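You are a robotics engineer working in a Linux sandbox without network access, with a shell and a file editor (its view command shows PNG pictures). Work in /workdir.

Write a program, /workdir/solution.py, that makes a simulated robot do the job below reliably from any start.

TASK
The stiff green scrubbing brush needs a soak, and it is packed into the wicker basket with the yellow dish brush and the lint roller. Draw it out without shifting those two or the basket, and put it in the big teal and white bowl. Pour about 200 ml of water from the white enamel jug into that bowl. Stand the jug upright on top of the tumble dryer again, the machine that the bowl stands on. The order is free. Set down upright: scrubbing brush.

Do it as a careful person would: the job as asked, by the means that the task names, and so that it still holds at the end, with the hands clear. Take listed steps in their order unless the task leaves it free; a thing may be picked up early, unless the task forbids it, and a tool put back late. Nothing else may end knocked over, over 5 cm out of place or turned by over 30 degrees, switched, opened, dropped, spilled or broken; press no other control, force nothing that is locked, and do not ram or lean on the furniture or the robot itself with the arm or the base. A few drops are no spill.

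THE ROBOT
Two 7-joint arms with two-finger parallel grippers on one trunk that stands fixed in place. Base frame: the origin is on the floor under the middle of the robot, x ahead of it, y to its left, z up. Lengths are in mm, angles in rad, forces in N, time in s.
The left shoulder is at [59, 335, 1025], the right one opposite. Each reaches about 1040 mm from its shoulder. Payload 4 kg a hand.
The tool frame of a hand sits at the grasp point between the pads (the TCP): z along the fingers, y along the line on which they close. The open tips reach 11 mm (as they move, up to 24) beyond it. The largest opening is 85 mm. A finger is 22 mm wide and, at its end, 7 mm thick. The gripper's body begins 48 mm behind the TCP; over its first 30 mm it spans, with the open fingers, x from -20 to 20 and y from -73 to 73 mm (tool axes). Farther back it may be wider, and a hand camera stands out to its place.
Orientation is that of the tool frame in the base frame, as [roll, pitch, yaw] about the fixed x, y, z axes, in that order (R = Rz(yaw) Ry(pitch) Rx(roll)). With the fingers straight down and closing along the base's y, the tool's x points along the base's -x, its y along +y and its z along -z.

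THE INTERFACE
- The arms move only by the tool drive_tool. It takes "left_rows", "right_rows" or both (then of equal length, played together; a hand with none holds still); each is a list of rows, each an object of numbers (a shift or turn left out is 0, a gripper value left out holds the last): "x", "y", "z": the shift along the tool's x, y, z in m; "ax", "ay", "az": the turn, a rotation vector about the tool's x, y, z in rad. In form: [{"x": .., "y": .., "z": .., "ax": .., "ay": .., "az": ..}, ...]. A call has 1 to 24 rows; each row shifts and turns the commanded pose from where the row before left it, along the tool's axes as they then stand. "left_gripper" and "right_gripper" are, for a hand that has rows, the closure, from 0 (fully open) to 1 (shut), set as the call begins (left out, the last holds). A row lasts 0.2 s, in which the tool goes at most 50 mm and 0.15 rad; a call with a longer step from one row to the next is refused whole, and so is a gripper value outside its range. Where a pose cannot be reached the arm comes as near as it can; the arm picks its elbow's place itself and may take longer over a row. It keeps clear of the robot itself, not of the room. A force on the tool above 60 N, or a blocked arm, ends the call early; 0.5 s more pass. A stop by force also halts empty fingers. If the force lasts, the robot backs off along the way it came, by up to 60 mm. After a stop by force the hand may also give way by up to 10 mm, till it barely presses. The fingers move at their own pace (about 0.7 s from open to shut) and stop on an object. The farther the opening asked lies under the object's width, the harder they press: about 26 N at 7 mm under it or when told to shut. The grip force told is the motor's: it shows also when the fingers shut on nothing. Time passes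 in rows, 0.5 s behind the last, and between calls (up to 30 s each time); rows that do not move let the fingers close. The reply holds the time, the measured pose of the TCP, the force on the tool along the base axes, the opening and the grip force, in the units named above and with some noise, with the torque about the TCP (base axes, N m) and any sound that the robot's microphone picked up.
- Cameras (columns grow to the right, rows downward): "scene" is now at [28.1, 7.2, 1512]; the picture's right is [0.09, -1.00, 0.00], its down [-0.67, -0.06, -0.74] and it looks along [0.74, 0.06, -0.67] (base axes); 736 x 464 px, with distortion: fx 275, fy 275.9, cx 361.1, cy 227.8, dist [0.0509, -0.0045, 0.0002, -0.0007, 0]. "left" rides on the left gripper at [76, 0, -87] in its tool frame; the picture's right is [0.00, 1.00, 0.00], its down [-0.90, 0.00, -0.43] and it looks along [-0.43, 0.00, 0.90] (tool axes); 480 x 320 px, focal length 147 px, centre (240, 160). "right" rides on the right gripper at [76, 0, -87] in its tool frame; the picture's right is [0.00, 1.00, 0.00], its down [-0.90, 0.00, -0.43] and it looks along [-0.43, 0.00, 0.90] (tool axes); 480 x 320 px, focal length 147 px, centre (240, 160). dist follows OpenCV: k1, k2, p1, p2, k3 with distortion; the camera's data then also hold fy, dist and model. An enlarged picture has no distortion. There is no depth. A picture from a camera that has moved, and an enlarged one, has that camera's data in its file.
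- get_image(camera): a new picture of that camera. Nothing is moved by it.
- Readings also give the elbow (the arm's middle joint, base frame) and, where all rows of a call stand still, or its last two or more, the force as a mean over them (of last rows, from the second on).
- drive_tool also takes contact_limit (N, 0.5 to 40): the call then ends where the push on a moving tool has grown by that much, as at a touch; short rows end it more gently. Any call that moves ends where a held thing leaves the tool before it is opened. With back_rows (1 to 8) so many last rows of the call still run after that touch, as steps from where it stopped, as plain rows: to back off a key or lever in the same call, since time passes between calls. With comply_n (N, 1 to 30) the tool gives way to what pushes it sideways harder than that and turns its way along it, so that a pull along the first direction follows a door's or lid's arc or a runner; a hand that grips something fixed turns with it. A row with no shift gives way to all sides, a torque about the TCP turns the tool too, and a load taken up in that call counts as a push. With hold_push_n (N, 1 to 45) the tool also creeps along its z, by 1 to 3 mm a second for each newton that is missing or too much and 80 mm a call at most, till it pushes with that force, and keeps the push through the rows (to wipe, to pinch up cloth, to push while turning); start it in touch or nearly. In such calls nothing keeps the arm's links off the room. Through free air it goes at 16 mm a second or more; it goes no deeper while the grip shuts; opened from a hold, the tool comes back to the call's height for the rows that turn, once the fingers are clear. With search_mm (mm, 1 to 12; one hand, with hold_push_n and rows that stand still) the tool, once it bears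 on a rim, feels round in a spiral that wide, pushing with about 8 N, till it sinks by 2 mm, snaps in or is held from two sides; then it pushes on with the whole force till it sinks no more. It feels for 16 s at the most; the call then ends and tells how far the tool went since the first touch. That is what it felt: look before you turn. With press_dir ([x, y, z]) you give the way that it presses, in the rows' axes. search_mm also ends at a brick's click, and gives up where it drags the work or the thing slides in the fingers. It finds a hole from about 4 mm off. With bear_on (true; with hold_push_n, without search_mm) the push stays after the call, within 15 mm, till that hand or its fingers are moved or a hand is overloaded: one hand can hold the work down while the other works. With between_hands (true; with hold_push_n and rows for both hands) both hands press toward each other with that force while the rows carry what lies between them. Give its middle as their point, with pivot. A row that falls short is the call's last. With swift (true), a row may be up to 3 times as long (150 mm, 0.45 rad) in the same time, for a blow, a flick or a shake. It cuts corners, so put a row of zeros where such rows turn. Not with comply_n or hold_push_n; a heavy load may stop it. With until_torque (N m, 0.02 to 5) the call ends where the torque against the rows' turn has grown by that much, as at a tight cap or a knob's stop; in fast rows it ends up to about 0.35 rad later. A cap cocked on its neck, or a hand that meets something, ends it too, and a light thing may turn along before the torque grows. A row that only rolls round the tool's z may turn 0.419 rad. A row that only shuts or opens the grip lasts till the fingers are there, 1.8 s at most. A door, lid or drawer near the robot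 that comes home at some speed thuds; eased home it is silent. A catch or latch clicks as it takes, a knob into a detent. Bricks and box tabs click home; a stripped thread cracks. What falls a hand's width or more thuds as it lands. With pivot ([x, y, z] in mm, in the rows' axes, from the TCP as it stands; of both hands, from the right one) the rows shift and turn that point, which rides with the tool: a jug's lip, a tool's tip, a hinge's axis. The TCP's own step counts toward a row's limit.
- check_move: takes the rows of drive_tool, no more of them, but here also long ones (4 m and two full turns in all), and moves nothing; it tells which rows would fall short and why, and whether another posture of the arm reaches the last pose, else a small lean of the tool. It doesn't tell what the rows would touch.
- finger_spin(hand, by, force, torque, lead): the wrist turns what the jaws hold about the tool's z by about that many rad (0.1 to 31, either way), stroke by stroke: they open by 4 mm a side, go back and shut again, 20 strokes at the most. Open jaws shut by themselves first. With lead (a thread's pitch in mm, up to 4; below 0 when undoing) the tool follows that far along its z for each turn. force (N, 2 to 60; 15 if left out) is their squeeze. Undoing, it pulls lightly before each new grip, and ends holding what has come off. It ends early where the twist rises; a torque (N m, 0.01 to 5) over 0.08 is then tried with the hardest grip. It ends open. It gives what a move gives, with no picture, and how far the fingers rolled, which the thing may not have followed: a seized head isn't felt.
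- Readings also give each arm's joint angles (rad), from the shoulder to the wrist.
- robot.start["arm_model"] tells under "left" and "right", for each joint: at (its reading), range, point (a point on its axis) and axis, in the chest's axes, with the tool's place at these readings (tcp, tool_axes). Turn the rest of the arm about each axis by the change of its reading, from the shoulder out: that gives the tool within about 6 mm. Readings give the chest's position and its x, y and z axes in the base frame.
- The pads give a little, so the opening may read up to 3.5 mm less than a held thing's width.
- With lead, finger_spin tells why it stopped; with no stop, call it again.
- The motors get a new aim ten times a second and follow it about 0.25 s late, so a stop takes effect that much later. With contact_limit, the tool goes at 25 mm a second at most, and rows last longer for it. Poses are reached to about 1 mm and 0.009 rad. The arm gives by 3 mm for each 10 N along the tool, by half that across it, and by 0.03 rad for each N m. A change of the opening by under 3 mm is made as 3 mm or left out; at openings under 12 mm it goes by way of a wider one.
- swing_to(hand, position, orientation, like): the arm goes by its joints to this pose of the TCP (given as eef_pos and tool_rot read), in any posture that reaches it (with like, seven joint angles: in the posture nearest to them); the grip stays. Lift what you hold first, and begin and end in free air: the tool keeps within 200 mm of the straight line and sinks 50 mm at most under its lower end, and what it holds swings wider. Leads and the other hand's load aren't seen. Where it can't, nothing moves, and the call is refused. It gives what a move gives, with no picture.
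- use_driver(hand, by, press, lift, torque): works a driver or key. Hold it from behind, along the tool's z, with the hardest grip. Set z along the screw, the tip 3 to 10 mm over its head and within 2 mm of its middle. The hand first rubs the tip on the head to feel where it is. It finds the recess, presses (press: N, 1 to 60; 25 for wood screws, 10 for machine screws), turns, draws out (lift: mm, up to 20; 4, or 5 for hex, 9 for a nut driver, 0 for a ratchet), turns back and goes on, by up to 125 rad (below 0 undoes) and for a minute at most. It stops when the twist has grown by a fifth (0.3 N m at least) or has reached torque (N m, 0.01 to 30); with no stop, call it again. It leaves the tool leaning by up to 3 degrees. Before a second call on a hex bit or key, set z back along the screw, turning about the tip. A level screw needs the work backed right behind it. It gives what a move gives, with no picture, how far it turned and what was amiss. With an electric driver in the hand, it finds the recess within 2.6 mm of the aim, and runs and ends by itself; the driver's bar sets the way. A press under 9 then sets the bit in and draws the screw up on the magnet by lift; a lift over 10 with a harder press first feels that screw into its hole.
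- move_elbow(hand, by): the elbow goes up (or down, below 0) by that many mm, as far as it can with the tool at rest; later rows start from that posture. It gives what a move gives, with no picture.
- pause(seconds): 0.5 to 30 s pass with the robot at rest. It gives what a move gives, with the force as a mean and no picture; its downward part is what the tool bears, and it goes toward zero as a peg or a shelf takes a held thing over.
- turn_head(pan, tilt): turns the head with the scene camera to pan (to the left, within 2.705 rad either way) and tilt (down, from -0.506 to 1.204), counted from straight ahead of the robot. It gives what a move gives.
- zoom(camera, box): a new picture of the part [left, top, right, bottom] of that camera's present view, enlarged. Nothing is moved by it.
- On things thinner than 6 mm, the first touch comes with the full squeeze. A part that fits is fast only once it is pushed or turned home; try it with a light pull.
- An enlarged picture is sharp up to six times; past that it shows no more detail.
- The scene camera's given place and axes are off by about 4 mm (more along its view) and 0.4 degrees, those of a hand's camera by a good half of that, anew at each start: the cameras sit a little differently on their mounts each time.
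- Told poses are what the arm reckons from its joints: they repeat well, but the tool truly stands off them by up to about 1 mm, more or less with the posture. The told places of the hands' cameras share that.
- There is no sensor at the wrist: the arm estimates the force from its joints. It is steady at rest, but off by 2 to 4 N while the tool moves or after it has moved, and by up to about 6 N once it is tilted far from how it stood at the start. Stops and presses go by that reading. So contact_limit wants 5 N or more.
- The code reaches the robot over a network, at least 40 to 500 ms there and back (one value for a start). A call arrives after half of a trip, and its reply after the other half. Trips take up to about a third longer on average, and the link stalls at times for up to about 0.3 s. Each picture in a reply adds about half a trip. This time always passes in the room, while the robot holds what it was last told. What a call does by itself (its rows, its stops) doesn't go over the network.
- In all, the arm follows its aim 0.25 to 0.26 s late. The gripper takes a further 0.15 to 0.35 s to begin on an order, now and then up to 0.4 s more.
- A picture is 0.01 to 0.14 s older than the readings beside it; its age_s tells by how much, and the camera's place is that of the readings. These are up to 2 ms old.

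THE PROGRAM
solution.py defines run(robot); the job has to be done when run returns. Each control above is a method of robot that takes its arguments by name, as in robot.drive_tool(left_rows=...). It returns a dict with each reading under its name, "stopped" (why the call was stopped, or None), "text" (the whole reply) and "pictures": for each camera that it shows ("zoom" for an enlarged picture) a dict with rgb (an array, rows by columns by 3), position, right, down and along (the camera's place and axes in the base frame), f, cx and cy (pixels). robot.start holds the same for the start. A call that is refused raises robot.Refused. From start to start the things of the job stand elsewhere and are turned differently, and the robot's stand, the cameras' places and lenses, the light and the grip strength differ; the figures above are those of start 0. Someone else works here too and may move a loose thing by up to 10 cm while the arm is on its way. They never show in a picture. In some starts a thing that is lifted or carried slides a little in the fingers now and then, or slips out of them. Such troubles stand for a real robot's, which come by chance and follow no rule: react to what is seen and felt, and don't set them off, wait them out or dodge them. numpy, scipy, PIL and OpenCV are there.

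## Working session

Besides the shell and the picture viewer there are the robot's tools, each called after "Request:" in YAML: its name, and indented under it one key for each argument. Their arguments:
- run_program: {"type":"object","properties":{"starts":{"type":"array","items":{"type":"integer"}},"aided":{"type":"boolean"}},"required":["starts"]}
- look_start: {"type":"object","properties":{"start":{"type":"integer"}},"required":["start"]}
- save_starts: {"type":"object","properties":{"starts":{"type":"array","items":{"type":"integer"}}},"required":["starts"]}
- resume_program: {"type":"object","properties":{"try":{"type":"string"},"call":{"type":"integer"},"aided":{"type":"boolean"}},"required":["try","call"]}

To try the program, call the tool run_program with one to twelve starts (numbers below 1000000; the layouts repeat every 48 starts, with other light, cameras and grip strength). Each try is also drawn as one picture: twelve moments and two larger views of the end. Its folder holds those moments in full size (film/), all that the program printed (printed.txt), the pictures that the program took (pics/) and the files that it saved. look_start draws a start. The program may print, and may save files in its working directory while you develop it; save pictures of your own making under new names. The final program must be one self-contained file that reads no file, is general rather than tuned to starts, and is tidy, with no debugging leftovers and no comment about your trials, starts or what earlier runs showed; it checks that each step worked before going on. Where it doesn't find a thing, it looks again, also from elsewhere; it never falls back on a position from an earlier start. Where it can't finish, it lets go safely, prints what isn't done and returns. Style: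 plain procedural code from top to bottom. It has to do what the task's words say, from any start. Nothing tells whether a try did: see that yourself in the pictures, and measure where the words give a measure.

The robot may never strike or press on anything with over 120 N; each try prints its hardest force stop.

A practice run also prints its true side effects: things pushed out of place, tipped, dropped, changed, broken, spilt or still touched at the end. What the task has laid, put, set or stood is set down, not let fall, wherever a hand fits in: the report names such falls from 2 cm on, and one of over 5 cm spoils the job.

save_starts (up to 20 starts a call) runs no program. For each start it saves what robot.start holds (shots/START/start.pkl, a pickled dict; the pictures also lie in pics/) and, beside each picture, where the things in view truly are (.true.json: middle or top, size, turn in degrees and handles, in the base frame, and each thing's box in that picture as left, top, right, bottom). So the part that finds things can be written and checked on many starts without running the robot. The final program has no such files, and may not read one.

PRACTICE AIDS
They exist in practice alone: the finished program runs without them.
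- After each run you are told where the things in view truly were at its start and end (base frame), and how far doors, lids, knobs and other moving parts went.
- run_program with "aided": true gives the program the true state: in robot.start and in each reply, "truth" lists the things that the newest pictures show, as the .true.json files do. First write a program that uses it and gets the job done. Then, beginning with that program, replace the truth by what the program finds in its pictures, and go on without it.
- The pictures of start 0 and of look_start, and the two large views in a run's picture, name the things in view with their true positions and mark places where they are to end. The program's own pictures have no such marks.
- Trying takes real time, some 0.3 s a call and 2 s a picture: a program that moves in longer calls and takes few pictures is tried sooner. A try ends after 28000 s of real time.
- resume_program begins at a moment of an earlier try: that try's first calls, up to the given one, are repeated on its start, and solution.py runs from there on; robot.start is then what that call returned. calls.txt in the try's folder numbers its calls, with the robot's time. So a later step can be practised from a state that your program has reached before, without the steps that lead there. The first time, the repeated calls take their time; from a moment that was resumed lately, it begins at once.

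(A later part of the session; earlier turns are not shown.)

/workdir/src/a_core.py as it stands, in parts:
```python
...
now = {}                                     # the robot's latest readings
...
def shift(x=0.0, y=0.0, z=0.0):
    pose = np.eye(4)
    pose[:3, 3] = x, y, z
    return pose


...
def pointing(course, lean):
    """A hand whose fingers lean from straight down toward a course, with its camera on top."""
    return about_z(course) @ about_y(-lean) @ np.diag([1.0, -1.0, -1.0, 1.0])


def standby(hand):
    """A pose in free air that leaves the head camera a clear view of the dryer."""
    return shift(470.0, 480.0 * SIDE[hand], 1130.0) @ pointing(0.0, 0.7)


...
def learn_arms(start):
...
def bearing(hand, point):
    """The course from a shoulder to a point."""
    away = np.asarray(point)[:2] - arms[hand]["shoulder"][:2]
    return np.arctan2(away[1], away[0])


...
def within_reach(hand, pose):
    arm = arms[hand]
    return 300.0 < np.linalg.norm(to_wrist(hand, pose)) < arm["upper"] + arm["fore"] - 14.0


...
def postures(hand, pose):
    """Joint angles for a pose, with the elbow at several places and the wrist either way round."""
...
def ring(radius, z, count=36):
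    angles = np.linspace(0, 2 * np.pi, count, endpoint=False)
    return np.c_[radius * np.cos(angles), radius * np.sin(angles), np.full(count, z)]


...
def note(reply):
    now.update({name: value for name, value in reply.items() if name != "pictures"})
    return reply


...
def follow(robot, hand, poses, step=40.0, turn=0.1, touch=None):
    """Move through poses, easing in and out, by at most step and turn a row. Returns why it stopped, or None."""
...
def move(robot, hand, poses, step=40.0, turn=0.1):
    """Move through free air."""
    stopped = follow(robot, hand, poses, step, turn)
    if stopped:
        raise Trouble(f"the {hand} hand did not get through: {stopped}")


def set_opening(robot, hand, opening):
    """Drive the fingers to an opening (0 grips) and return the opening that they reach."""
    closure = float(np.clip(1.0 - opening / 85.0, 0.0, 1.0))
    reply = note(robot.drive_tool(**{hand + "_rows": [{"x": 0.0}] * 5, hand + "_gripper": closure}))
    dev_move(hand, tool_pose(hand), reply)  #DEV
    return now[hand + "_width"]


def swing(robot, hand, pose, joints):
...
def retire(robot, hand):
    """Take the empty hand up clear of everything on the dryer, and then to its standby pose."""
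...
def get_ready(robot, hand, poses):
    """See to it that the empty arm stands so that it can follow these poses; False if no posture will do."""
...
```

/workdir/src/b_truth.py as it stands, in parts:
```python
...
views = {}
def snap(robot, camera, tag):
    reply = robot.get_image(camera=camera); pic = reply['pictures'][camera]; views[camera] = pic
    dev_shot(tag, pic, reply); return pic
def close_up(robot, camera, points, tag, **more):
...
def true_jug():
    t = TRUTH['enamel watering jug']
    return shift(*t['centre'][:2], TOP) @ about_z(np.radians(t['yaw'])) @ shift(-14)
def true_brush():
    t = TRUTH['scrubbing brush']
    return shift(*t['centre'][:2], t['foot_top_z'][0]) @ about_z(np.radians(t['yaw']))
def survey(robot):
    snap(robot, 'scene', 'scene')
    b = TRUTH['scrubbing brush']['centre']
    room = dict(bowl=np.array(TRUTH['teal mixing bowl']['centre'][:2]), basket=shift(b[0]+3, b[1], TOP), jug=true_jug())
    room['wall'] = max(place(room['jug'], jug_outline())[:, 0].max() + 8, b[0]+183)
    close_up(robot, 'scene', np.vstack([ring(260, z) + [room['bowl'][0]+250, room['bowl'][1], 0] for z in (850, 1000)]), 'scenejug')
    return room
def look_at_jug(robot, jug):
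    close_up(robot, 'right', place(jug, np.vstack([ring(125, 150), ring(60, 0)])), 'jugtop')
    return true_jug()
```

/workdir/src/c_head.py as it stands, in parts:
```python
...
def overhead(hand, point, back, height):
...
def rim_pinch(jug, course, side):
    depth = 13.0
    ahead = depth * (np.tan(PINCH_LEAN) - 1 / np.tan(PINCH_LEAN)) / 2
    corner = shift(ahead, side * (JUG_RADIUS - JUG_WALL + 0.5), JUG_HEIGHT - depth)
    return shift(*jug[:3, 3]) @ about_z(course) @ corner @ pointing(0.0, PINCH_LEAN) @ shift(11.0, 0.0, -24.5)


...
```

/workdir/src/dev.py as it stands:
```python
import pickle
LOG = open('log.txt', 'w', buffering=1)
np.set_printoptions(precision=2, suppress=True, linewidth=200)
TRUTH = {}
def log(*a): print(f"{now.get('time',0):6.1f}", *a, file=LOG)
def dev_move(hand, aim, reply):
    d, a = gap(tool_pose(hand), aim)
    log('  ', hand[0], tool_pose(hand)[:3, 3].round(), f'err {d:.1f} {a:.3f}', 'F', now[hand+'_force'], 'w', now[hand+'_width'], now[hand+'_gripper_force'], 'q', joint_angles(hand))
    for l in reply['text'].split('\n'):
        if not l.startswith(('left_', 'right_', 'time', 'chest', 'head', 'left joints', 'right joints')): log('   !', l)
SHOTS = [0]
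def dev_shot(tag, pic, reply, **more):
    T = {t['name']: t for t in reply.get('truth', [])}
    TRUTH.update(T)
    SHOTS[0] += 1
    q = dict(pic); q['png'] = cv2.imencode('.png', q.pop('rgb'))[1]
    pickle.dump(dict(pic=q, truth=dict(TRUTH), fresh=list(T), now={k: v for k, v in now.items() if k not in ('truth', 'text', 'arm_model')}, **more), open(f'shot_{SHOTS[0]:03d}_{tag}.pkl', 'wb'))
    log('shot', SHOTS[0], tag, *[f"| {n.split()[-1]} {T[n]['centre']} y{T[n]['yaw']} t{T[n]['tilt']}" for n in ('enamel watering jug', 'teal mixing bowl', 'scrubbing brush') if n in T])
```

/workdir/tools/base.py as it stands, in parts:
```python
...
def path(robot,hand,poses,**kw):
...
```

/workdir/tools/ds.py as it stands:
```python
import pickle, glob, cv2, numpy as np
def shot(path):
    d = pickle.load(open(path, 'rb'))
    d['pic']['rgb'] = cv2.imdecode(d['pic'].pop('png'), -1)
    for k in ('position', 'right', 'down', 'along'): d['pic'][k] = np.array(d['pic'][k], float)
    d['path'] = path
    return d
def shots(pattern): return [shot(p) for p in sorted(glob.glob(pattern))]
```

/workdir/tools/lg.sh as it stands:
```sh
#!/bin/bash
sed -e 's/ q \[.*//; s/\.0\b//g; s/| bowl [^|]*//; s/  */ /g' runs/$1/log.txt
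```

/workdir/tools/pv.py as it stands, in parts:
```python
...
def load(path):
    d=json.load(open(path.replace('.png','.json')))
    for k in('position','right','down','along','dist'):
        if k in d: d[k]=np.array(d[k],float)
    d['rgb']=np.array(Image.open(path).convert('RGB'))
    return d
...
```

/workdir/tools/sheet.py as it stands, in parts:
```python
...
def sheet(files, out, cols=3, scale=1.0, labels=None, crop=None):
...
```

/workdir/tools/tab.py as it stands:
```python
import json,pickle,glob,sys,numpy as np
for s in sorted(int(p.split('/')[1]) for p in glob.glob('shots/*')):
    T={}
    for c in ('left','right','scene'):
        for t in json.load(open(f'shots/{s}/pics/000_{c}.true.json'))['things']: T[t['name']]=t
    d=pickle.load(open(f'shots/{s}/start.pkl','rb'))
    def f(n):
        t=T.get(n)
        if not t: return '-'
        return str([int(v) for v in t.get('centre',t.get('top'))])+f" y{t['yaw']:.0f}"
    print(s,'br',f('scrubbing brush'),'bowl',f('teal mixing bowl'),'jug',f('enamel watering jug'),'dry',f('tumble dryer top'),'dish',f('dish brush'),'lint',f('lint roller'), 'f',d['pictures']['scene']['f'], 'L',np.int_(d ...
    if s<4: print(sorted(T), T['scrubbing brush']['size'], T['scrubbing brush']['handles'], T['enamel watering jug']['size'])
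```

```bash
cd /workdir && sed -e 's/\.0\b//g; s/| bowl [^|]*//; s/| brush.*//; s/  */ /g' runs/011_start3/log.txt | sed -n 5,75p | cut -c1-170; python3 - <<'EOF'
import pickle,numpy as np
s=pickle.load(open('shots/3/start.pkl','rb'))
print(np.array(s['arm_model']['right']['range']))
EOF
```

```text
 24.6 r [ 810. -259. 980.] err 0.9 0.006 F [-2.2, -0.1, 1.8] w 18 0.1 q [-2.71 -0.77 -2.42 1.61 1.15 -0.55 -1.36]
 26.9 r [ 850. -253. 955.] err 0.7 0.005 F [-5.3, 1, 2] w 18 0.1 q [-2.73 -0.88 -2.44 1.48 1.14 -0.53 -1.42]
 28.7 r [ 849. -251. 955.] err 0.5 0.006 F [-4.1, 0.1, 1.3] w 18 0 q [-2.73 -0.88 -2.44 1.49 1.14 -0.52 -1.42]
 30.8 r [ 849. -250. 955.] err 0 0.000 F [-4, 2.5, 1.6] w 8.8 21.8 q [-2.73 -0.87 -2.44 1.49 1.14 -0.53 -1.42]
 30.8 shot 1 g0 | jug [856, -181, 925] y-90 t0 
 34.2 r [ 850. -225. 1005.] err 1.2 0.010 F [-3.2, 1.9, -5.8] w 8.8 21.9 q [-2.42 -0.94 -2.11 1.35 1.88 -0.34 -2.01]
 37.8 r [ 849. -223. 1020.] err 1.1 0.006 F [-2.7, 1.4, -8.8] w 8.8 21.9 q [-2.41 -0.93 -2.1 1.34 1.91 -0.35 -2.05]
 42.3 r [ 849. -223. 1041.] err 1.8 0.006 F [-4.8, 2.2, -8.7] w 8.8 21.2 q [-2.4 -0.93 -2.03 1.3 1.96 -0.43 -2.12]
 46.9 r [ 839. -224. 1036.] err 1 0.007 F [-5.4, 0.1, -9.6] w 8.8 21.9 q [-2.77 -0.7 -2.93 1.54 2.26 0.34 -2. ]
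 51.8 r [ 860. -224. 1039.] err 0.6 0.010 F [-3.9, 1.4, -8.6] w 8.8 21.8 q [-2.5 -0.98 -1.97 1.02 2.17 -0.79 -2.38]
 57 r [ 848. -236. 1028.] err 1.8 0.007 F [-2.8, 2.7, -7.6] w 9.2 22.1 q [-2.52 -0.84 -2.23 1.36 1.8 -0.39 -1.96]
 61.7 r [ 850. -224. 1039.] err 1.4 0.007 F [-2.8, 1.2, -8.3] w 8.8 21.8 q [-2.4 -0.92 -2.05 1.31 1.96 -0.41 -2.11]
 63.4 shot 2 e0 | jug [856, -178, 978] y-89 t29 
 68 r [ 849. -252. 958.] err 3 0.008 F [-3.6, -2.1, -1.6] w 8.8 22 q [-2.73 -0.87 -2.43 1.49 1.14 -0.54 -1.43]
 71.5 r [ 849. -252. 957.] err 0 0.000 F [-2.3, 0.5, 0.5] w 18.4 0 q [-2.73 -0.88 -2.42 1.48 1.14 -0.54 -1.43]
 74 r [ 810. -257. 979.] err 1.8 0.006 F [-1, 2.1, -0.7] w 18.4 0.1 q [-2.68 -0.78 -2.38 1.61 1.15 -0.56 -1.39]
 76.1 r [ 810. -257. 979.] err 0 0.000 F [-0.9, 2, -0.8] w 18.4 0 q [-2.68 -0.78 -2.38 1.61 1.16 -0.56 -1.4 ]
 77.8 r [ 818. -266. 988.] err 1 0.006 F [-2.1, 0.9, -0.2] w 18.4 0 q [-2.77 -0.81 -2.34 1.35 1.75 -0.77 -1.92]
 80.4 r [ 853. -258. 956.] err 1.1 0.005 F [-3.2, 3.5, 1.5] w 18.4 0.4 q [-2.8 -0.91 -2.37 1.23 1.74 -0.74 -1.96]
 82 r [ 851. -256. 954.] err 0.7 0.006 F [-2.4, 3.6, 1.9] w 18.4 0 q [-2.8 -0.91 -2.37 1.24 1.74 -0.74 -1.95]
 84.2 r [ 851. -254. 954.] err 0 0.000 F [-3, 5.9, 2.3] w 8.8 21.4 q [-2.81 -0.91 -2.38 1.24 1.72 -0.75 -1.94]
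 84.2 shot 3 g1 | jug [854, -184, 925] y-87 t0 
 87.6 r [ 850. -228. 1006.] err 1.1 0.006 F [-4.2, 3.3, -2] w 10.3 21.2 q [-2.48 -1. -1.99 1.1 2.17 -0.72 -2.32]
 91.2 r [ 852. -230. 1017.] err 3.9 0.021 F [-4.6, 1.3, -9.8] w 8.8 21.5 q [-2.48 -1. -1.96 1.06 2.19 -0.76 -2.34]
 95.2 r [ 850. -229. 1041.] err 1.7 0.012 F [-3.8, 0.6, -8.3] w 8.8 22.1 q [-2.49 -0.97 -1.96 1.04 2.19 -0.8 -2.34]
 100.2 r [ 841. -228. 1037.] err 1.2 0.004 F [-4.1, 3.5, -8] w 8.8 22 q [-2.4 -0.89 -2.09 1.34 2.01 -0.37 -2.08]
 105.1 r [ 862. -228. 1039.] err 0.6 0.005 F [-2.4, 1.6, -9] w 8.8 21.8 q [-2.7 -1.06 -1.95 0.57 2.24 -1.22 -2.53]
 110.1 r [ 851. -240. 1026.] err 1 0.007 F [-2.8, -0.2, -7.1] w 8.8 22.2 q [-2.57 -0.92 -2.07 1.1 2.07 -0.78 -2.25]
 114.1 r [ 851. -230. 1040.] err 1.4 0.012 F [-3.1, -0.2, -8.3] w 8.8 21.9 q [-2.49 -0.97 -1.95 1.04 2.17 -0.8 -2.33]
 115.8 shot 4 e1 | jug [876, -218, 959] y-138 t50 
 120.5 r [ 852. -255. 957.] err 1.8 0.006 F [-1.8, 1.7, -3.2] w 10.3 16.8 q [-2.79 -0.91 -2.37 1.24 1.72 -0.74 -1.94]
 123.6 r [ 852. -256. 958.] err 0 0.000 F [-2.9, 0.2, 0.5] w 18 0.2 q [-2.79 -0.91 -2.36 1.24 1.72 -0.74 -1.94]
 126.9 r [ 819. -265. 985.] err 3.5 0.009 F [-0.2, 0.4, -0.3] w 18 0 q [-2.77 -0.81 -2.34 1.34 1.77 -0.76 -1.94]
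 129 r [ 819. -265. 985.] err 0 0.000 F [-0.2, 0.3, -1.2] w 18 0.1 q [-2.77 -0.81 -2.34 1.34 1.77 -0.76 -1.94]
 131.5 r [ 801. -247. 987.] err 1 0.010 F [-4.3, 1.5, -0.2] w 18.4 0.2 q [-2.26 -1.02 -1.92 1.5 1.85 -0.34 -2.77]
 134 r [ 840. -261. 960.] err 1.2 0.005 F [-2.6, 1.2, 3.3] w 18 0 q [-2.36 -1.09 -1.98 1.4 1.81 -0.32 -2.77]
 135.7 r [ 840. -259. 962.] err 0.5 0.005 F [-3, 0.5, 2.8] w 18 0.1 q [-2.36 -1.09 -1.97 1.39 1.81 -0.33 -2.78]
 137.8 r [ 839. -259. 961.] err 0 0.000 F [-2.8, 1.8, 2.3] w 8.8 21.3 q [-2.35 -1.09 -1.97 1.4 1.81 -0.32 -2.77]
 137.8 shot 5 g2 | jug [879, -201, 925] y-116 t0 
 141.2 r [ 855. -232. 1011.] err 1.5 0.004 F [-3.3, -0.4, -4.8] w 10 21.8 q [-2.41 -1.52 -0.99 0.91 1.71 -1.18 -3.06]
 144.7 r [ 854. -232. 1024.] err 1.9 0.009 F [-3.7, -0.3, -9.5] w 8.8 21.4 q [-2.42 -1.5 -0.99 0.89 1.72 -1.19 -3.06]
 148.6 r [ 853. -232. 1046.] err 1.4 0.007 F [-2.9, 0.8, -8.7] w 8.8 21.6 q [-2.42 -1.47 -0.97 0.88 1.72 -1.2 -3.05]
 152.6 r [ 846. -226. 1042.] err 1.9 0.017 F [-1.6, 1.5, -9.1] w 8.8 21.9 q [-2.38 -1.67 -0.75 1.07 1.55 -1.15 -3.06]
 152.6 ! the right forearm leant on something, up to 10 N
 157.5 r [ 858. -233. 1042.] err 7.5 0.071 F [-2.9, 2.6, -8.2] w 8.8 21.7 q [-2.54 -1.42 -0.86 0.71 1.54 -1.39 -3.05]
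 161.6 r [ 848. -246. 1034.] err 2.6 0.011 F [-3.1, 1.8, -7.8] w 8.8 21.5 q [-2.43 -1.54 -0.87 1.06 1.47 -1.24 -3.01]
 165.5 r [ 854. -232. 1044.] err 0.7 0.009 F [-3.7, 1, -8.8] w 8.8 21.9 q [-2.46 -1.52 -0.81 0.88 1.56 -1.29 -3.05]
 167.2 shot 6 e2 | jug [895, -218, 971] y-145 t36 
 171.9 r [ 839. -258. 964.] err 2.3 0.016 F [-2.1, 1.9, 1.3] w 9.2 22.4 q [-2.36 -1.66 -1.04 1.4 1.15 -1.07 -2.91]
 175.2 r [ 838. -258. 963.] err 0 0.000 F [-3.6, 2, -0.5] w 17.6 0.1 q [-2.36 -1.66 -1.05 1.41 1.15 -1.07 -2.91]
 177.7 r [ 804. -247. 986.] err 1.9 0.022 F [-3.2, 0.9, -1.3] w 17.6 0 q [-2.3 -1.61 -1.03 1.48 1.2 -1.16 -2.86]
 179.8 r [ 804. -247. 986.] err 0 0.000 F [-3.3, 0.9, -1.3] w 17.6 0.1 q [-2.3 -1.61 -1.03 1.48 1.2 -1.16 -2.86]
 181.3 r [ 809. -245. 990.] err 8.5 0.182 F [-2.6, 0.9, -0.5] w 17.6 0.1 q [-2.3 -1.49 -1.14 1.33 1.48 -1.1 -3.06]
 181.3 ! right hand out of reach, approached as far as the arm can: row 4 (row 4: joint 7 at its end (1 is at the shoulder); short by 3 mm and 0.07 rad)
 182.4 r [ 810. -245. 988.] err 48.6 0.175 F [-2.9, 0.9, -0.1] w 17.6 0.1 q [-2.28 -1.42 -1.26 1.32 1.57 -1. -3.06]
 182.4 ! right hand out of reach, approached as far as the arm can: row 2 (row 2: joint 7 at its end (1 is at the shoulder); short by 6 mm and 0.035 rad)
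 187.3 r [ 817. -243. 979.] err 39.3 0.172 F [-3.4, 2.8, -1.6] w 17.6 0.1 q [-2.29 -1.4 -1.32 1.28 1.61 -0.98 -3.07]
 189.4 r [ 817. -243. 979.] err 0 0.000 F [-3.4, 2.8, -1.8] w 0 17.9 q [-2.29 -1.4 -1.32 1.28 1.61 -0.98 -3.07]
 189.4 shot 7 g3 | jug [901, -216, 925] y-137 t0 
 190.7 r [ 817. -243. 979.] err 57.7 0.540 F [-3.5, 2.8, -1.8] w 0 17.6 q [-2.29 -1.4 -1.32 1.28 1.61 -0.98 -3.07]
 190.7 ! right hand out of reach, approached as far as the arm can: row 1 (row 1: joint 7 at its end (1 is at the shoulder); short by 3 mm and 0.017 rad)
 193.8 r [ 817. -244. 979.] err 39 0.172 F [-3.2, 2.9, -2.1] w 0 17.6 q [-2.3 -1.4 -1.3 1.28 1.6 -0.99 -3.07]
 193.8 ! right hand out of reach, approached as far as the arm can: row 2 (row 2: joint 7 at its end (1 is at the shoulder); short by 4 mm and 0.035 rad)
 196.4 r [ 817. -244. 979.] err 0 0.000 F [-3.8, 3.4, -1.9] w 18 0 q [-2.3 -1.4 -1.31 1.28 1.59 -0.99 -3.05]
 197.6 r [ 818. -244. 979.] err 13.3 0.180 F [-4.2, 3.1, -1] w 18 0 q [-2.31 -1.42 -1.27 1.28 1.56 -1.02 -3.05]
 197.6 ! right hand out of reach, approached as far as the arm can: row 2 (row 2: joint 7 at its end (1 is at the shoulder); short by 6 mm and 0.035 rad)
 199.6 r [ 818. -244. 979.] err 0 0.000 F [-4.3, 3.1, -1] w 18 0.2 q [-2.3 -1.42 -1.27 1.28 1.57 -1.02 -3.05]
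 200.7 r [ 817. -243. 978.] err 13.5 0.429 F [-4.9, 2.6, -0.8] w 18 0.1 q [-2.29 -1.4 -1.31 1.28 1.6 -0.99 -3.05]
 200.7 ! right hand out of reach, approached as far as the arm can: row 2 (row 2: joint 7 at its end (1 is at the shoulder); short by 2 mm and 0.07 rad)
 201.8 r [ 817. -243. 979.] err 36.3 0.427 F [-5.3, 2.9, -1.4] w 18 0.1 q [-2.3 -1.41 -1.29 1.28 1.57 -1.01 -3.05]
 201.8 ! right hand out of reach, approached as far as the arm can: row 2 (row 2: joint 7 at its end (1 is at the shoulder); short by 2 mm and 0.07 rad)
[[-3.05433  3.05433]
 [-2.19911  2.19911]
 [-3.05433  3.05433]
 [ 0.03491  2.53073]
 [-3.05433  3.05433]
 [-2.04204  2.04204]
 [-3.05433  3.05433]]
```

```bash
cd /workdir && python3 - <<'EOF'
import sys; sys.path.insert(0,'tools')
from ds import *; from sheet import sheet
S=[]
for st in (8,2,3):
    L=shots(f'runs/008_start{st}/shot_00*.pkl')
    for t in ('scenejug','jugtop','fingersright'):
        S.append([s for s in L if t in s['path']][0])
print([s['pic']['rgb'].shape for s in S], [round(s['pic']['f']) for s in S])
sheet([cv2.resize(s['pic']['rgb'],(500,int(500*s['pic']['rgb'].shape[0]/s['pic']['rgb'].shape[1])),interpolation=cv2.INTER_AREA)[:420] for s in S],'view/a.png',3,1.0,[s['path'][-30:] for s in S])
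EOF
python3 tools/tab.py 2>/dev/null | head -24
```

```text
[(461, 736, 3), (320, 480, 3), (320, 480, 3), (461, 736, 3), (320, 480, 3), (320, 480, 3), (461, 736, 3), (320, 480, 3), (320, 480, 3)] [1100, 296, 421, 1120, 300, 421, 958, 295, 421]
0 br [797, 143, 900] y0 bowl [617, -179, 898] y-67 jug [879, -235, 925] y66 dry [795, -20, 850] y-90 dish [800, 203, 878] y0 lint [800, 79, 884] y0 f 275.0 L [ 458  588 1156] R [ 373 -268 1156] ch [-0.1, 0.0, 1024.9]
['dish brush', 'enamel watering jug', 'lint roller', 'orange hand towel', 'scrubbing brush', 'teal mixing bowl', 'tumble dryer top', 'washing machine program dial'] [163.0, 63.0, 84.0] [[787.0, 143.0, 933.0]] [149.0, 100.0, 150.0]
1 br [731, 180, 900] y0 bowl [649, -113, 898] y-11 jug [975, -121, 925] y-60 dry - dish [734, 240, 878] y0 lint [734, 116, 884] y0 f 312.6 L [ 330  551 1184] R [ 423 -179 1155] ch [0.1, -0.0, 1024.8]
['dish brush', 'enamel watering jug', 'lint roller', 'scrubbing brush', 'teal mixing bowl', 'tumble dryer power button', 'tumble dryer start button'] [163.0, 63.0, 84.0] [[721.0, 180.0, 933.0]] [149.0, 100.0, 150.0]
2 br [747, 188, 900] y0 bowl [641, -111, 898] y-175 jug [873, -176, 925] y125 dry [745, 30, 850] y-90 dish [750, 248, 878] y0 lint [750, 124, 884] y0 f 342.8 L [ 424  176 1156] R [ 337 -166 1222] ch [0.2, 0.0, 1024.8]
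['dish brush', 'enamel watering jug', 'lint roller', 'scrubbing brush', 'teal mixing bowl', 'tumble dryer program dial', 'tumble dryer top', 'tumble dryer water tank', 'wicker basket'] [163.0, 63.0, 84.0] [[737.0, 188.0, 933.0]] [149.0, 100.0, 150.0]
3 br [618, 80, 900] y0 bowl [510, -197, 898] y-163 jug [856, -180, 925] y-90 dry [695, -20, 850] y-90 dish [621, 140, 878] y0 lint [621, 16, 884] y0 f 316.1 L [ 457   43 1155] R [ 379 -261 1156] ch [-0.1, 0.0, 1024.7]
['dish brush', 'enamel watering jug', 'lint roller', 'scrubbing brush', 'teal mixing bowl', 'tumble dryer power button', 'tumble dryer program dial', 'tumble dryer start button', 'tumble dryer top', 'tumble dryer water tank', 'wicker basket'] [163.0, 63.0, 84.0] [[608.0, 80.0, 933.0]] [149.0, 100.0, 150.0]
4 br [721, 180, 900] y0 bowl [594, -90, 898] y-90 jug [866, -114, 925] y61 dry [795, 80, 850] y-90 dish [724, 240, 878] y0 lint [724, 116, 884] y0 f 341.9 L [ 329  553 1192] R [ 388 -244 1183] ch [0.1, -0.1, 1024.8]
5 br [765, 180, 900] y0 bowl [601, -73, 898] y-88 jug [837, -73, 925] y97 dry [795, 80, 850] y-90 dish [768, 240, 878] y0 lint [768, 116, 884] y0 f 373.2 L [ 413  201 1156] R [ 329 -181 1192] ch [-0.0, -0.2, 1024.9]
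6 br [697, 235, 900] y0 bowl [536, -160, 898] y-27 jug [915, -82, 925] y30 dry [695, 30, 850] y-90 dish [700, 295, 878] y0 lint [700, 171, 884] y0 f 292.0 L [ 336  544 1156] R [ 328 -183 1188] ch [0.1, -0.2, 1024.7]
7 br [705, 130, 900] y0 bowl [553, -171, 898] y13 jug [764, -156, 925] y-86 dry [745, 30, 850] y-90 dish [708, 190, 878] y0 lint [708, 66, 884] y0 f 367.0 L [ 350  526 1156] R [ 397 -230 1156] ch [0.1, -0.1, 1024.6]
8 br [747, 200, 900] y0 bowl [624, -167, 898] y159 jug [888, -127, 925] y-162 dry [745, 30, 850] y-90 dish [750, 260, 878] y0 lint [750, 136, 884] y0 f 367.5 L [ 340  538 1156] R [ 377 -262 1156] ch [0.2, -0.1, 1024.9]
9 br [747, 213, 900] y0 bowl [564, -150, 898] y101 jug [808, -163, 925] y-90 dry [745, 30, 850] y-90 dish [750, 273, 878] y0 lint [750, 149, 884] y0 f 336.7 L [ 342  537 1156] R [ 316 -204 1216] ch [0.1, 0.1, 1024.8]
10 br [747, 220, 900] y0 bowl [630, -116, 898] y-106 jug [871, -33, 925] y-136 dry [745, 80, 850] y-90 dish [750, 280, 878] y0 lint [750, 156, 884] y0 f 338.9 L [ 323  559 1206] R [ 352 -134 1156] ch [-0.0, 0.1, 1024.8]
11 br [697, 276, 900] y0 bowl [615, -65, 898] y-80 jug [881, -28, 925] y67 dry [695, 80, 850] y-90 dish [700, 336, 878] y0 lint [700, 212, 884] y0 f 333.7 L [ 312  573 1207] R [ 358 -113 1192] ch [0.1, 0.1, 1024.8]
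12 br [697, 204, 900] y0 bowl [566, -178, 898] y78 jug [885, -170, 925] y86 dry [695, 30, 850] y-90 dish [700, 264, 878] y0 lint [700, 140, 884] y0 f 363.8 L [ 346  530 1198] R [ 333 -174 1211] ch [0.1, -0.0, 1024.7]
13 br [747, 136, 900] y0 bowl [571, -188, 898] y73 jug [961, -123, 925] y91 dry [745, -20, 850] y-90 dish [750, 196, 878] y0 lint [750, 72, 884] y0 f 318.8 L [ 349  525 1156] R [ 396 -234 1156] ch [0.0, -0.0, 1024.7]
14 br [715, 130, 900] y0 bowl [622, -150, 898] y95 jug [917, -123, 925] y86 dry [745, 30, 850] y-90 dish [718, 190, 878] y0 lint [718, 66, 884] y0 f 354.2 L [ 343  534 1185] R [ 329 -180 1188] ch [0.1, -0.1, 1024.8]
15 br [797, 121, 900] y0 bowl [657, -160, 898] y158 jug [912, -182, 925] y-151 dry [795, -20, 850] y-90 dish [800, 181, 878] y0 lint [800, 57, 884] y0 f 276.0 L [ 346  530 1195] R [ 411 -204 1156] ch [-0.1, -0.0, 1024.7]
16 br [747, 237, 900] y0 bowl [577, -115, 898] y64 jug [861, -156, 925] y-10 dry [745, 80, 850] y-90 dish [750, 297, 878] y0 lint [750, 173, 884] y0 f 355.0 L [ 331  550 1183] R [ 416 -194 1156] ch [0.1, -0.1, 1024.9]
17 br [717, 180, 900] y0 bowl [608, -105, 898] y-102 jug [887, -142, 925] y56 dry [745, 80, 850] y-90 dish [720, 240, 878] y0 lint [720, 116, 884] y0 f 369.6 L [ 331  549 1155] R [ 343 -152 1177] ch [0.2, 0.1, 1024.7]
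18 br [696, 180, 900] y0 bowl [602, -103, 898] y-2 jug [857, -55, 925] y172 dry [745, 80, 850] y-90 dish [699, 240, 878] y0 lint [699, 116, 884] y0 f 360.4 L [ 423  178 1156] R [ 425 -175 1156] ch [-0.1, 0.0, 1024.8]
19 br [797, 198, 900] y0 bowl [619, -96, 898] y-175 jug [911, -54, 925] y-76 dry [795, 30, 850] y-90 dish [800, 258, 878] y0 lint [800, 134, 884] y0 f 367.6 L [ 324  559 1204] R [ 398 -230 1156] ch [0.0, 0.3, 1024.8]
```

View /workdir/view/a.png

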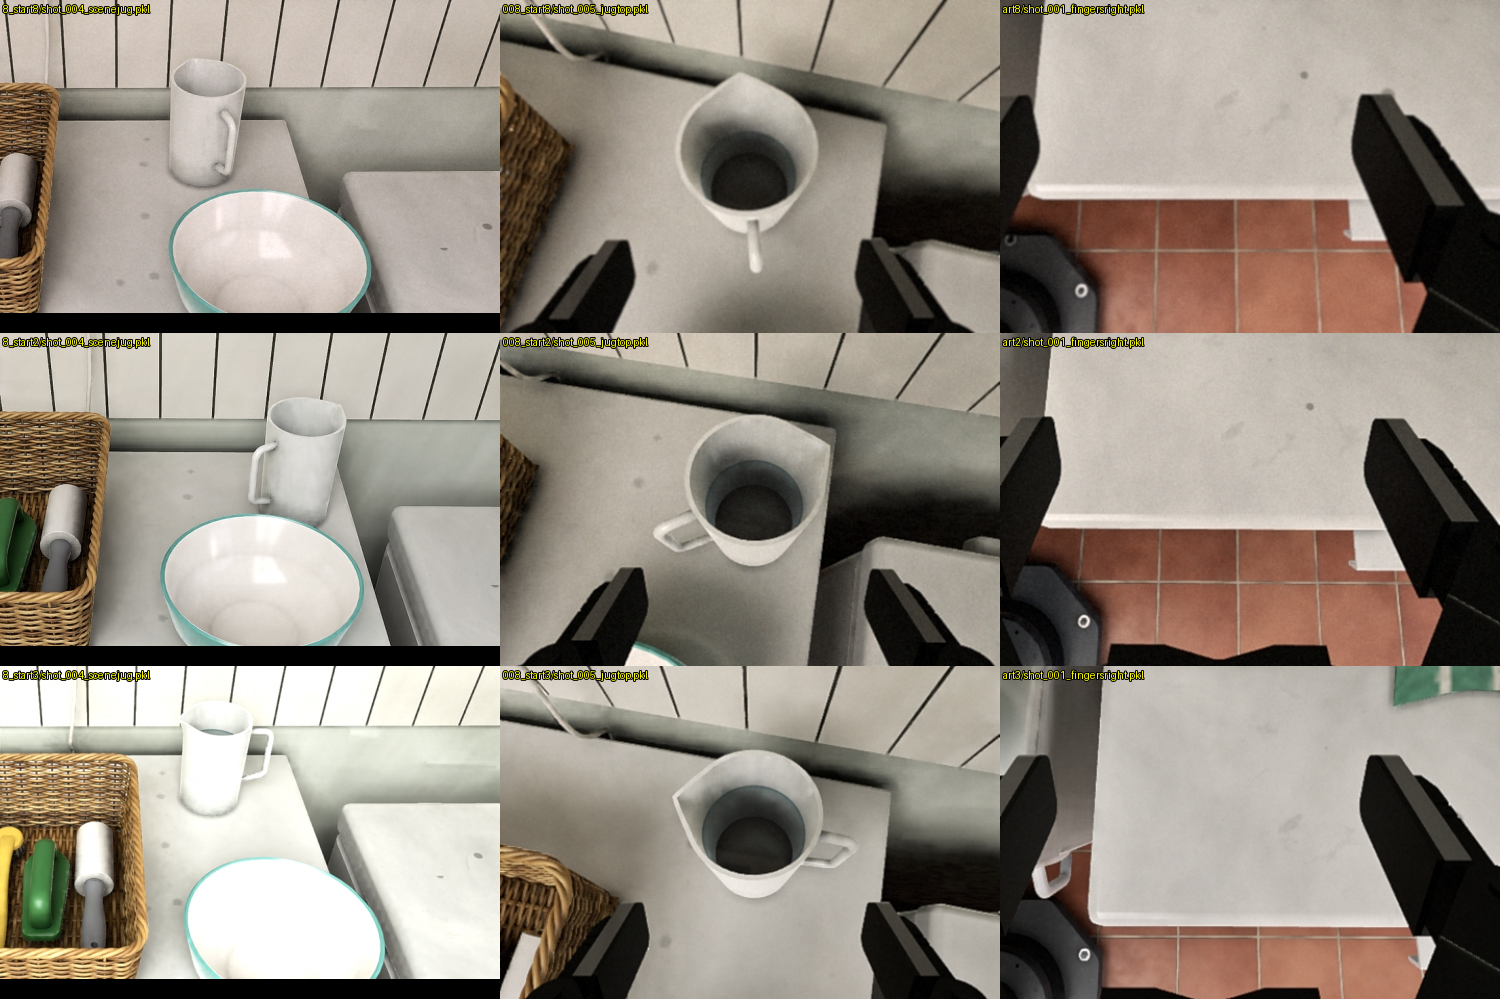

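```bash
cd /workdir && python3 - <<'EOF'
import sys; sys.path.insert(0,'tools')
from ds import *; from sheet import sheet
S=[]
for st in (8,2):
    L=shots(f'runs/008_start{st}/shot_0*.pkl')
    B=[s for s in L if s['path'].endswith('_bowl.pkl')]; H=[s for s in L if '_held' in s['path']]
    S+=[B[i] for i in (2,3,4,5,7)]+[H[i] for i in (2,3,4,5,7)]
sheet([cv2.resize(s['pic']['rgb'],(390,260),interpolation=cv2.INTER_AREA) for s in S],'view/a.png',5,1.0,[s['path'][-30:] for s in S])
EOF
```

```text
(no output)
```

View /workdir/view/a.png

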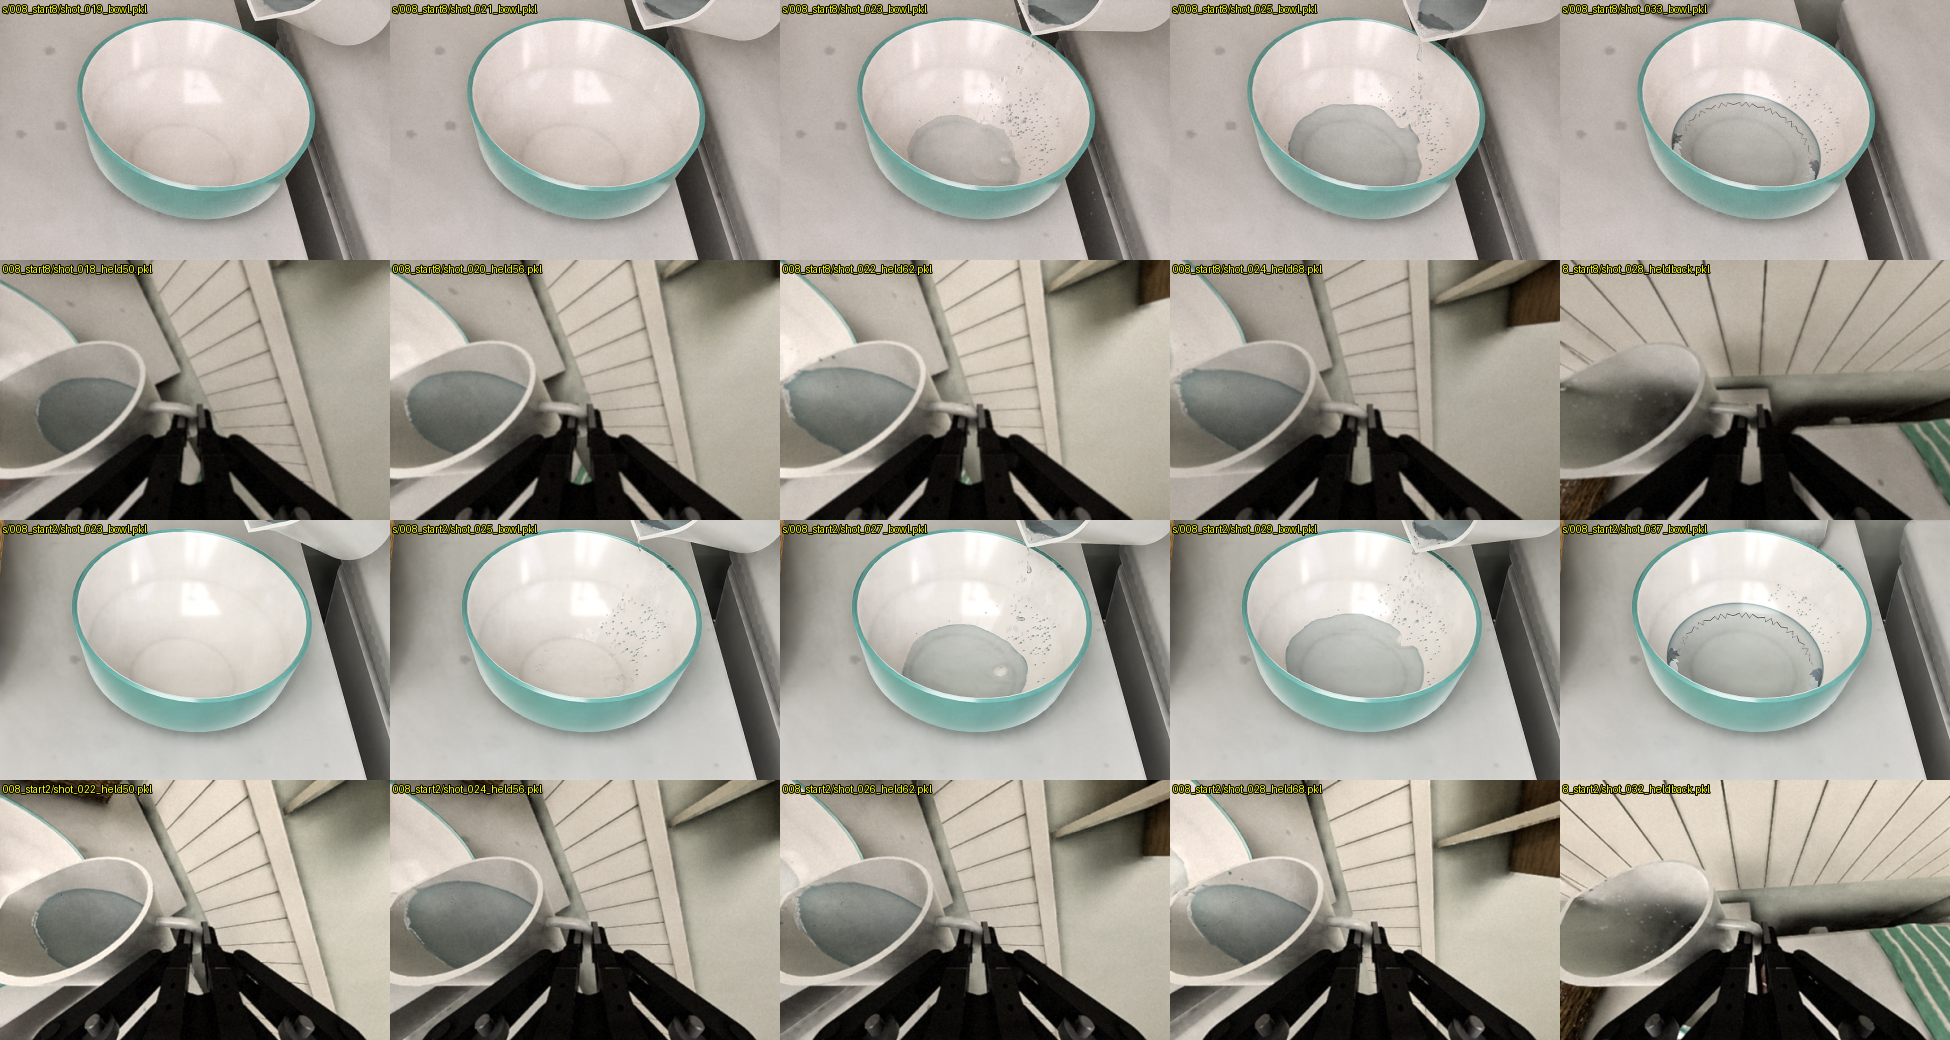

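```bash
cd /workdir && cat > src/x_survey.py <<'EOF'
def boxed(robot, camera, box, tag):
    reply = robot.zoom(camera=camera, box=box)
    dev_shot(tag, reply['pictures']['zoom'], reply)
def run(robot):
    note(robot.start); learn_arms(robot.start)
    rng = np.random.default_rng(int(robot.start['pictures']['scene']['f'] * 100))
    views.update(robot.start['pictures']); TRUTH.update({t['name']: t for t in robot.start['truth']})
    for hand in ("right", "left"):
        swing(robot, hand, standby(hand), postures(hand, standby(hand))[0])
        set_opening(robot, hand, 0); print(hand, now[hand + '_gripper_force'], end=' ')
        boxed(robot, hand, [195, 160, 285, 220], 'shut' + hand)
        set_opening(robot, hand, 26)
        boxed(robot, hand, [195, 160, 285, 220], 'half' + hand)
        set_opening(robot, hand, 85)
    note(robot.turn_head(pan=0.0, tilt=0.62))
    room = survey(robot)
    close_up(robot, 'scene', [[x, y, z] for x in (400, 1050) for y in (-330, 420) for z in (850, 1000)], 'scenetop')
    around = np.vstack([ring(125, z) + [*room['bowl'], 0] for z in (870, 950)])
    close_up(robot, 'scene', around, 'bowl')
    jug = room['jug']
    look = overhead("right", np.r_[room['bowl'] + [285, 15], 0], 85.0, 1235.0)
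    get_ready(robot, 'right', [look]); move(robot, 'right', [look])
    snap(robot, 'right', 'nominal')
    look = overhead("right", jug[:3, 3] + rng.normal(0, 8, 3), 85.0, 1205.0)
    move(robot, 'right', [look]); look_at_jug(robot, jug)
    set_opening(robot, 'right', 26)
    jug = true_jug()
    b = bearing('right', jug[:3, 3])
    pose = shift(z=45) @ rim_pinch(jug, b + rng.uniform(-0.3, 0.5), rng.choice([-1, 1]))
    if within_reach('right', pose):
        move(robot, 'right', [pose]); snap(robot, 'right', 'prepinch'); look_at_jug(robot, true_jug())
    move(robot, 'right', [look]); set_opening(robot, 'right', 85); retire(robot, 'right')
    brush = true_brush()
    grip = brush @ shift(-5, 0, 81) @ pointing(0, 0.45)
    look = overhead('left', brush[:3, 3], 60.0, 1200.0)
    get_ready(robot, 'left', [look, shift(z=90) @ grip, grip]); move(robot, 'left', [look])
    snap(robot, 'left', 'brushwide')
    set_opening(robot, 'left', 55)
    for up in (90, 40, 0):
        brush = true_brush(); grip = brush @ shift(-5, 0, 81) @ pointing(0, 0.45)
        follow(robot, 'left', [shift(z=up) @ grip], 25.0, touch=10.0 if up == 0 else None)
        snap(robot, 'left', f'brush{up}')
    move(robot, 'left', [shift(z=140) @ grip])
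    look = overhead('left', np.r_[room['bowl'], 0], 60.0, 1200.0)
    follow(robot, 'left', [look]); snap(robot, 'left', 'bowlleft')
EOF
cat src/a_core.py src/dev.py src/b_truth.py src/c_head.py src/x_survey.py > solution.py
```

```text
(no output)
```

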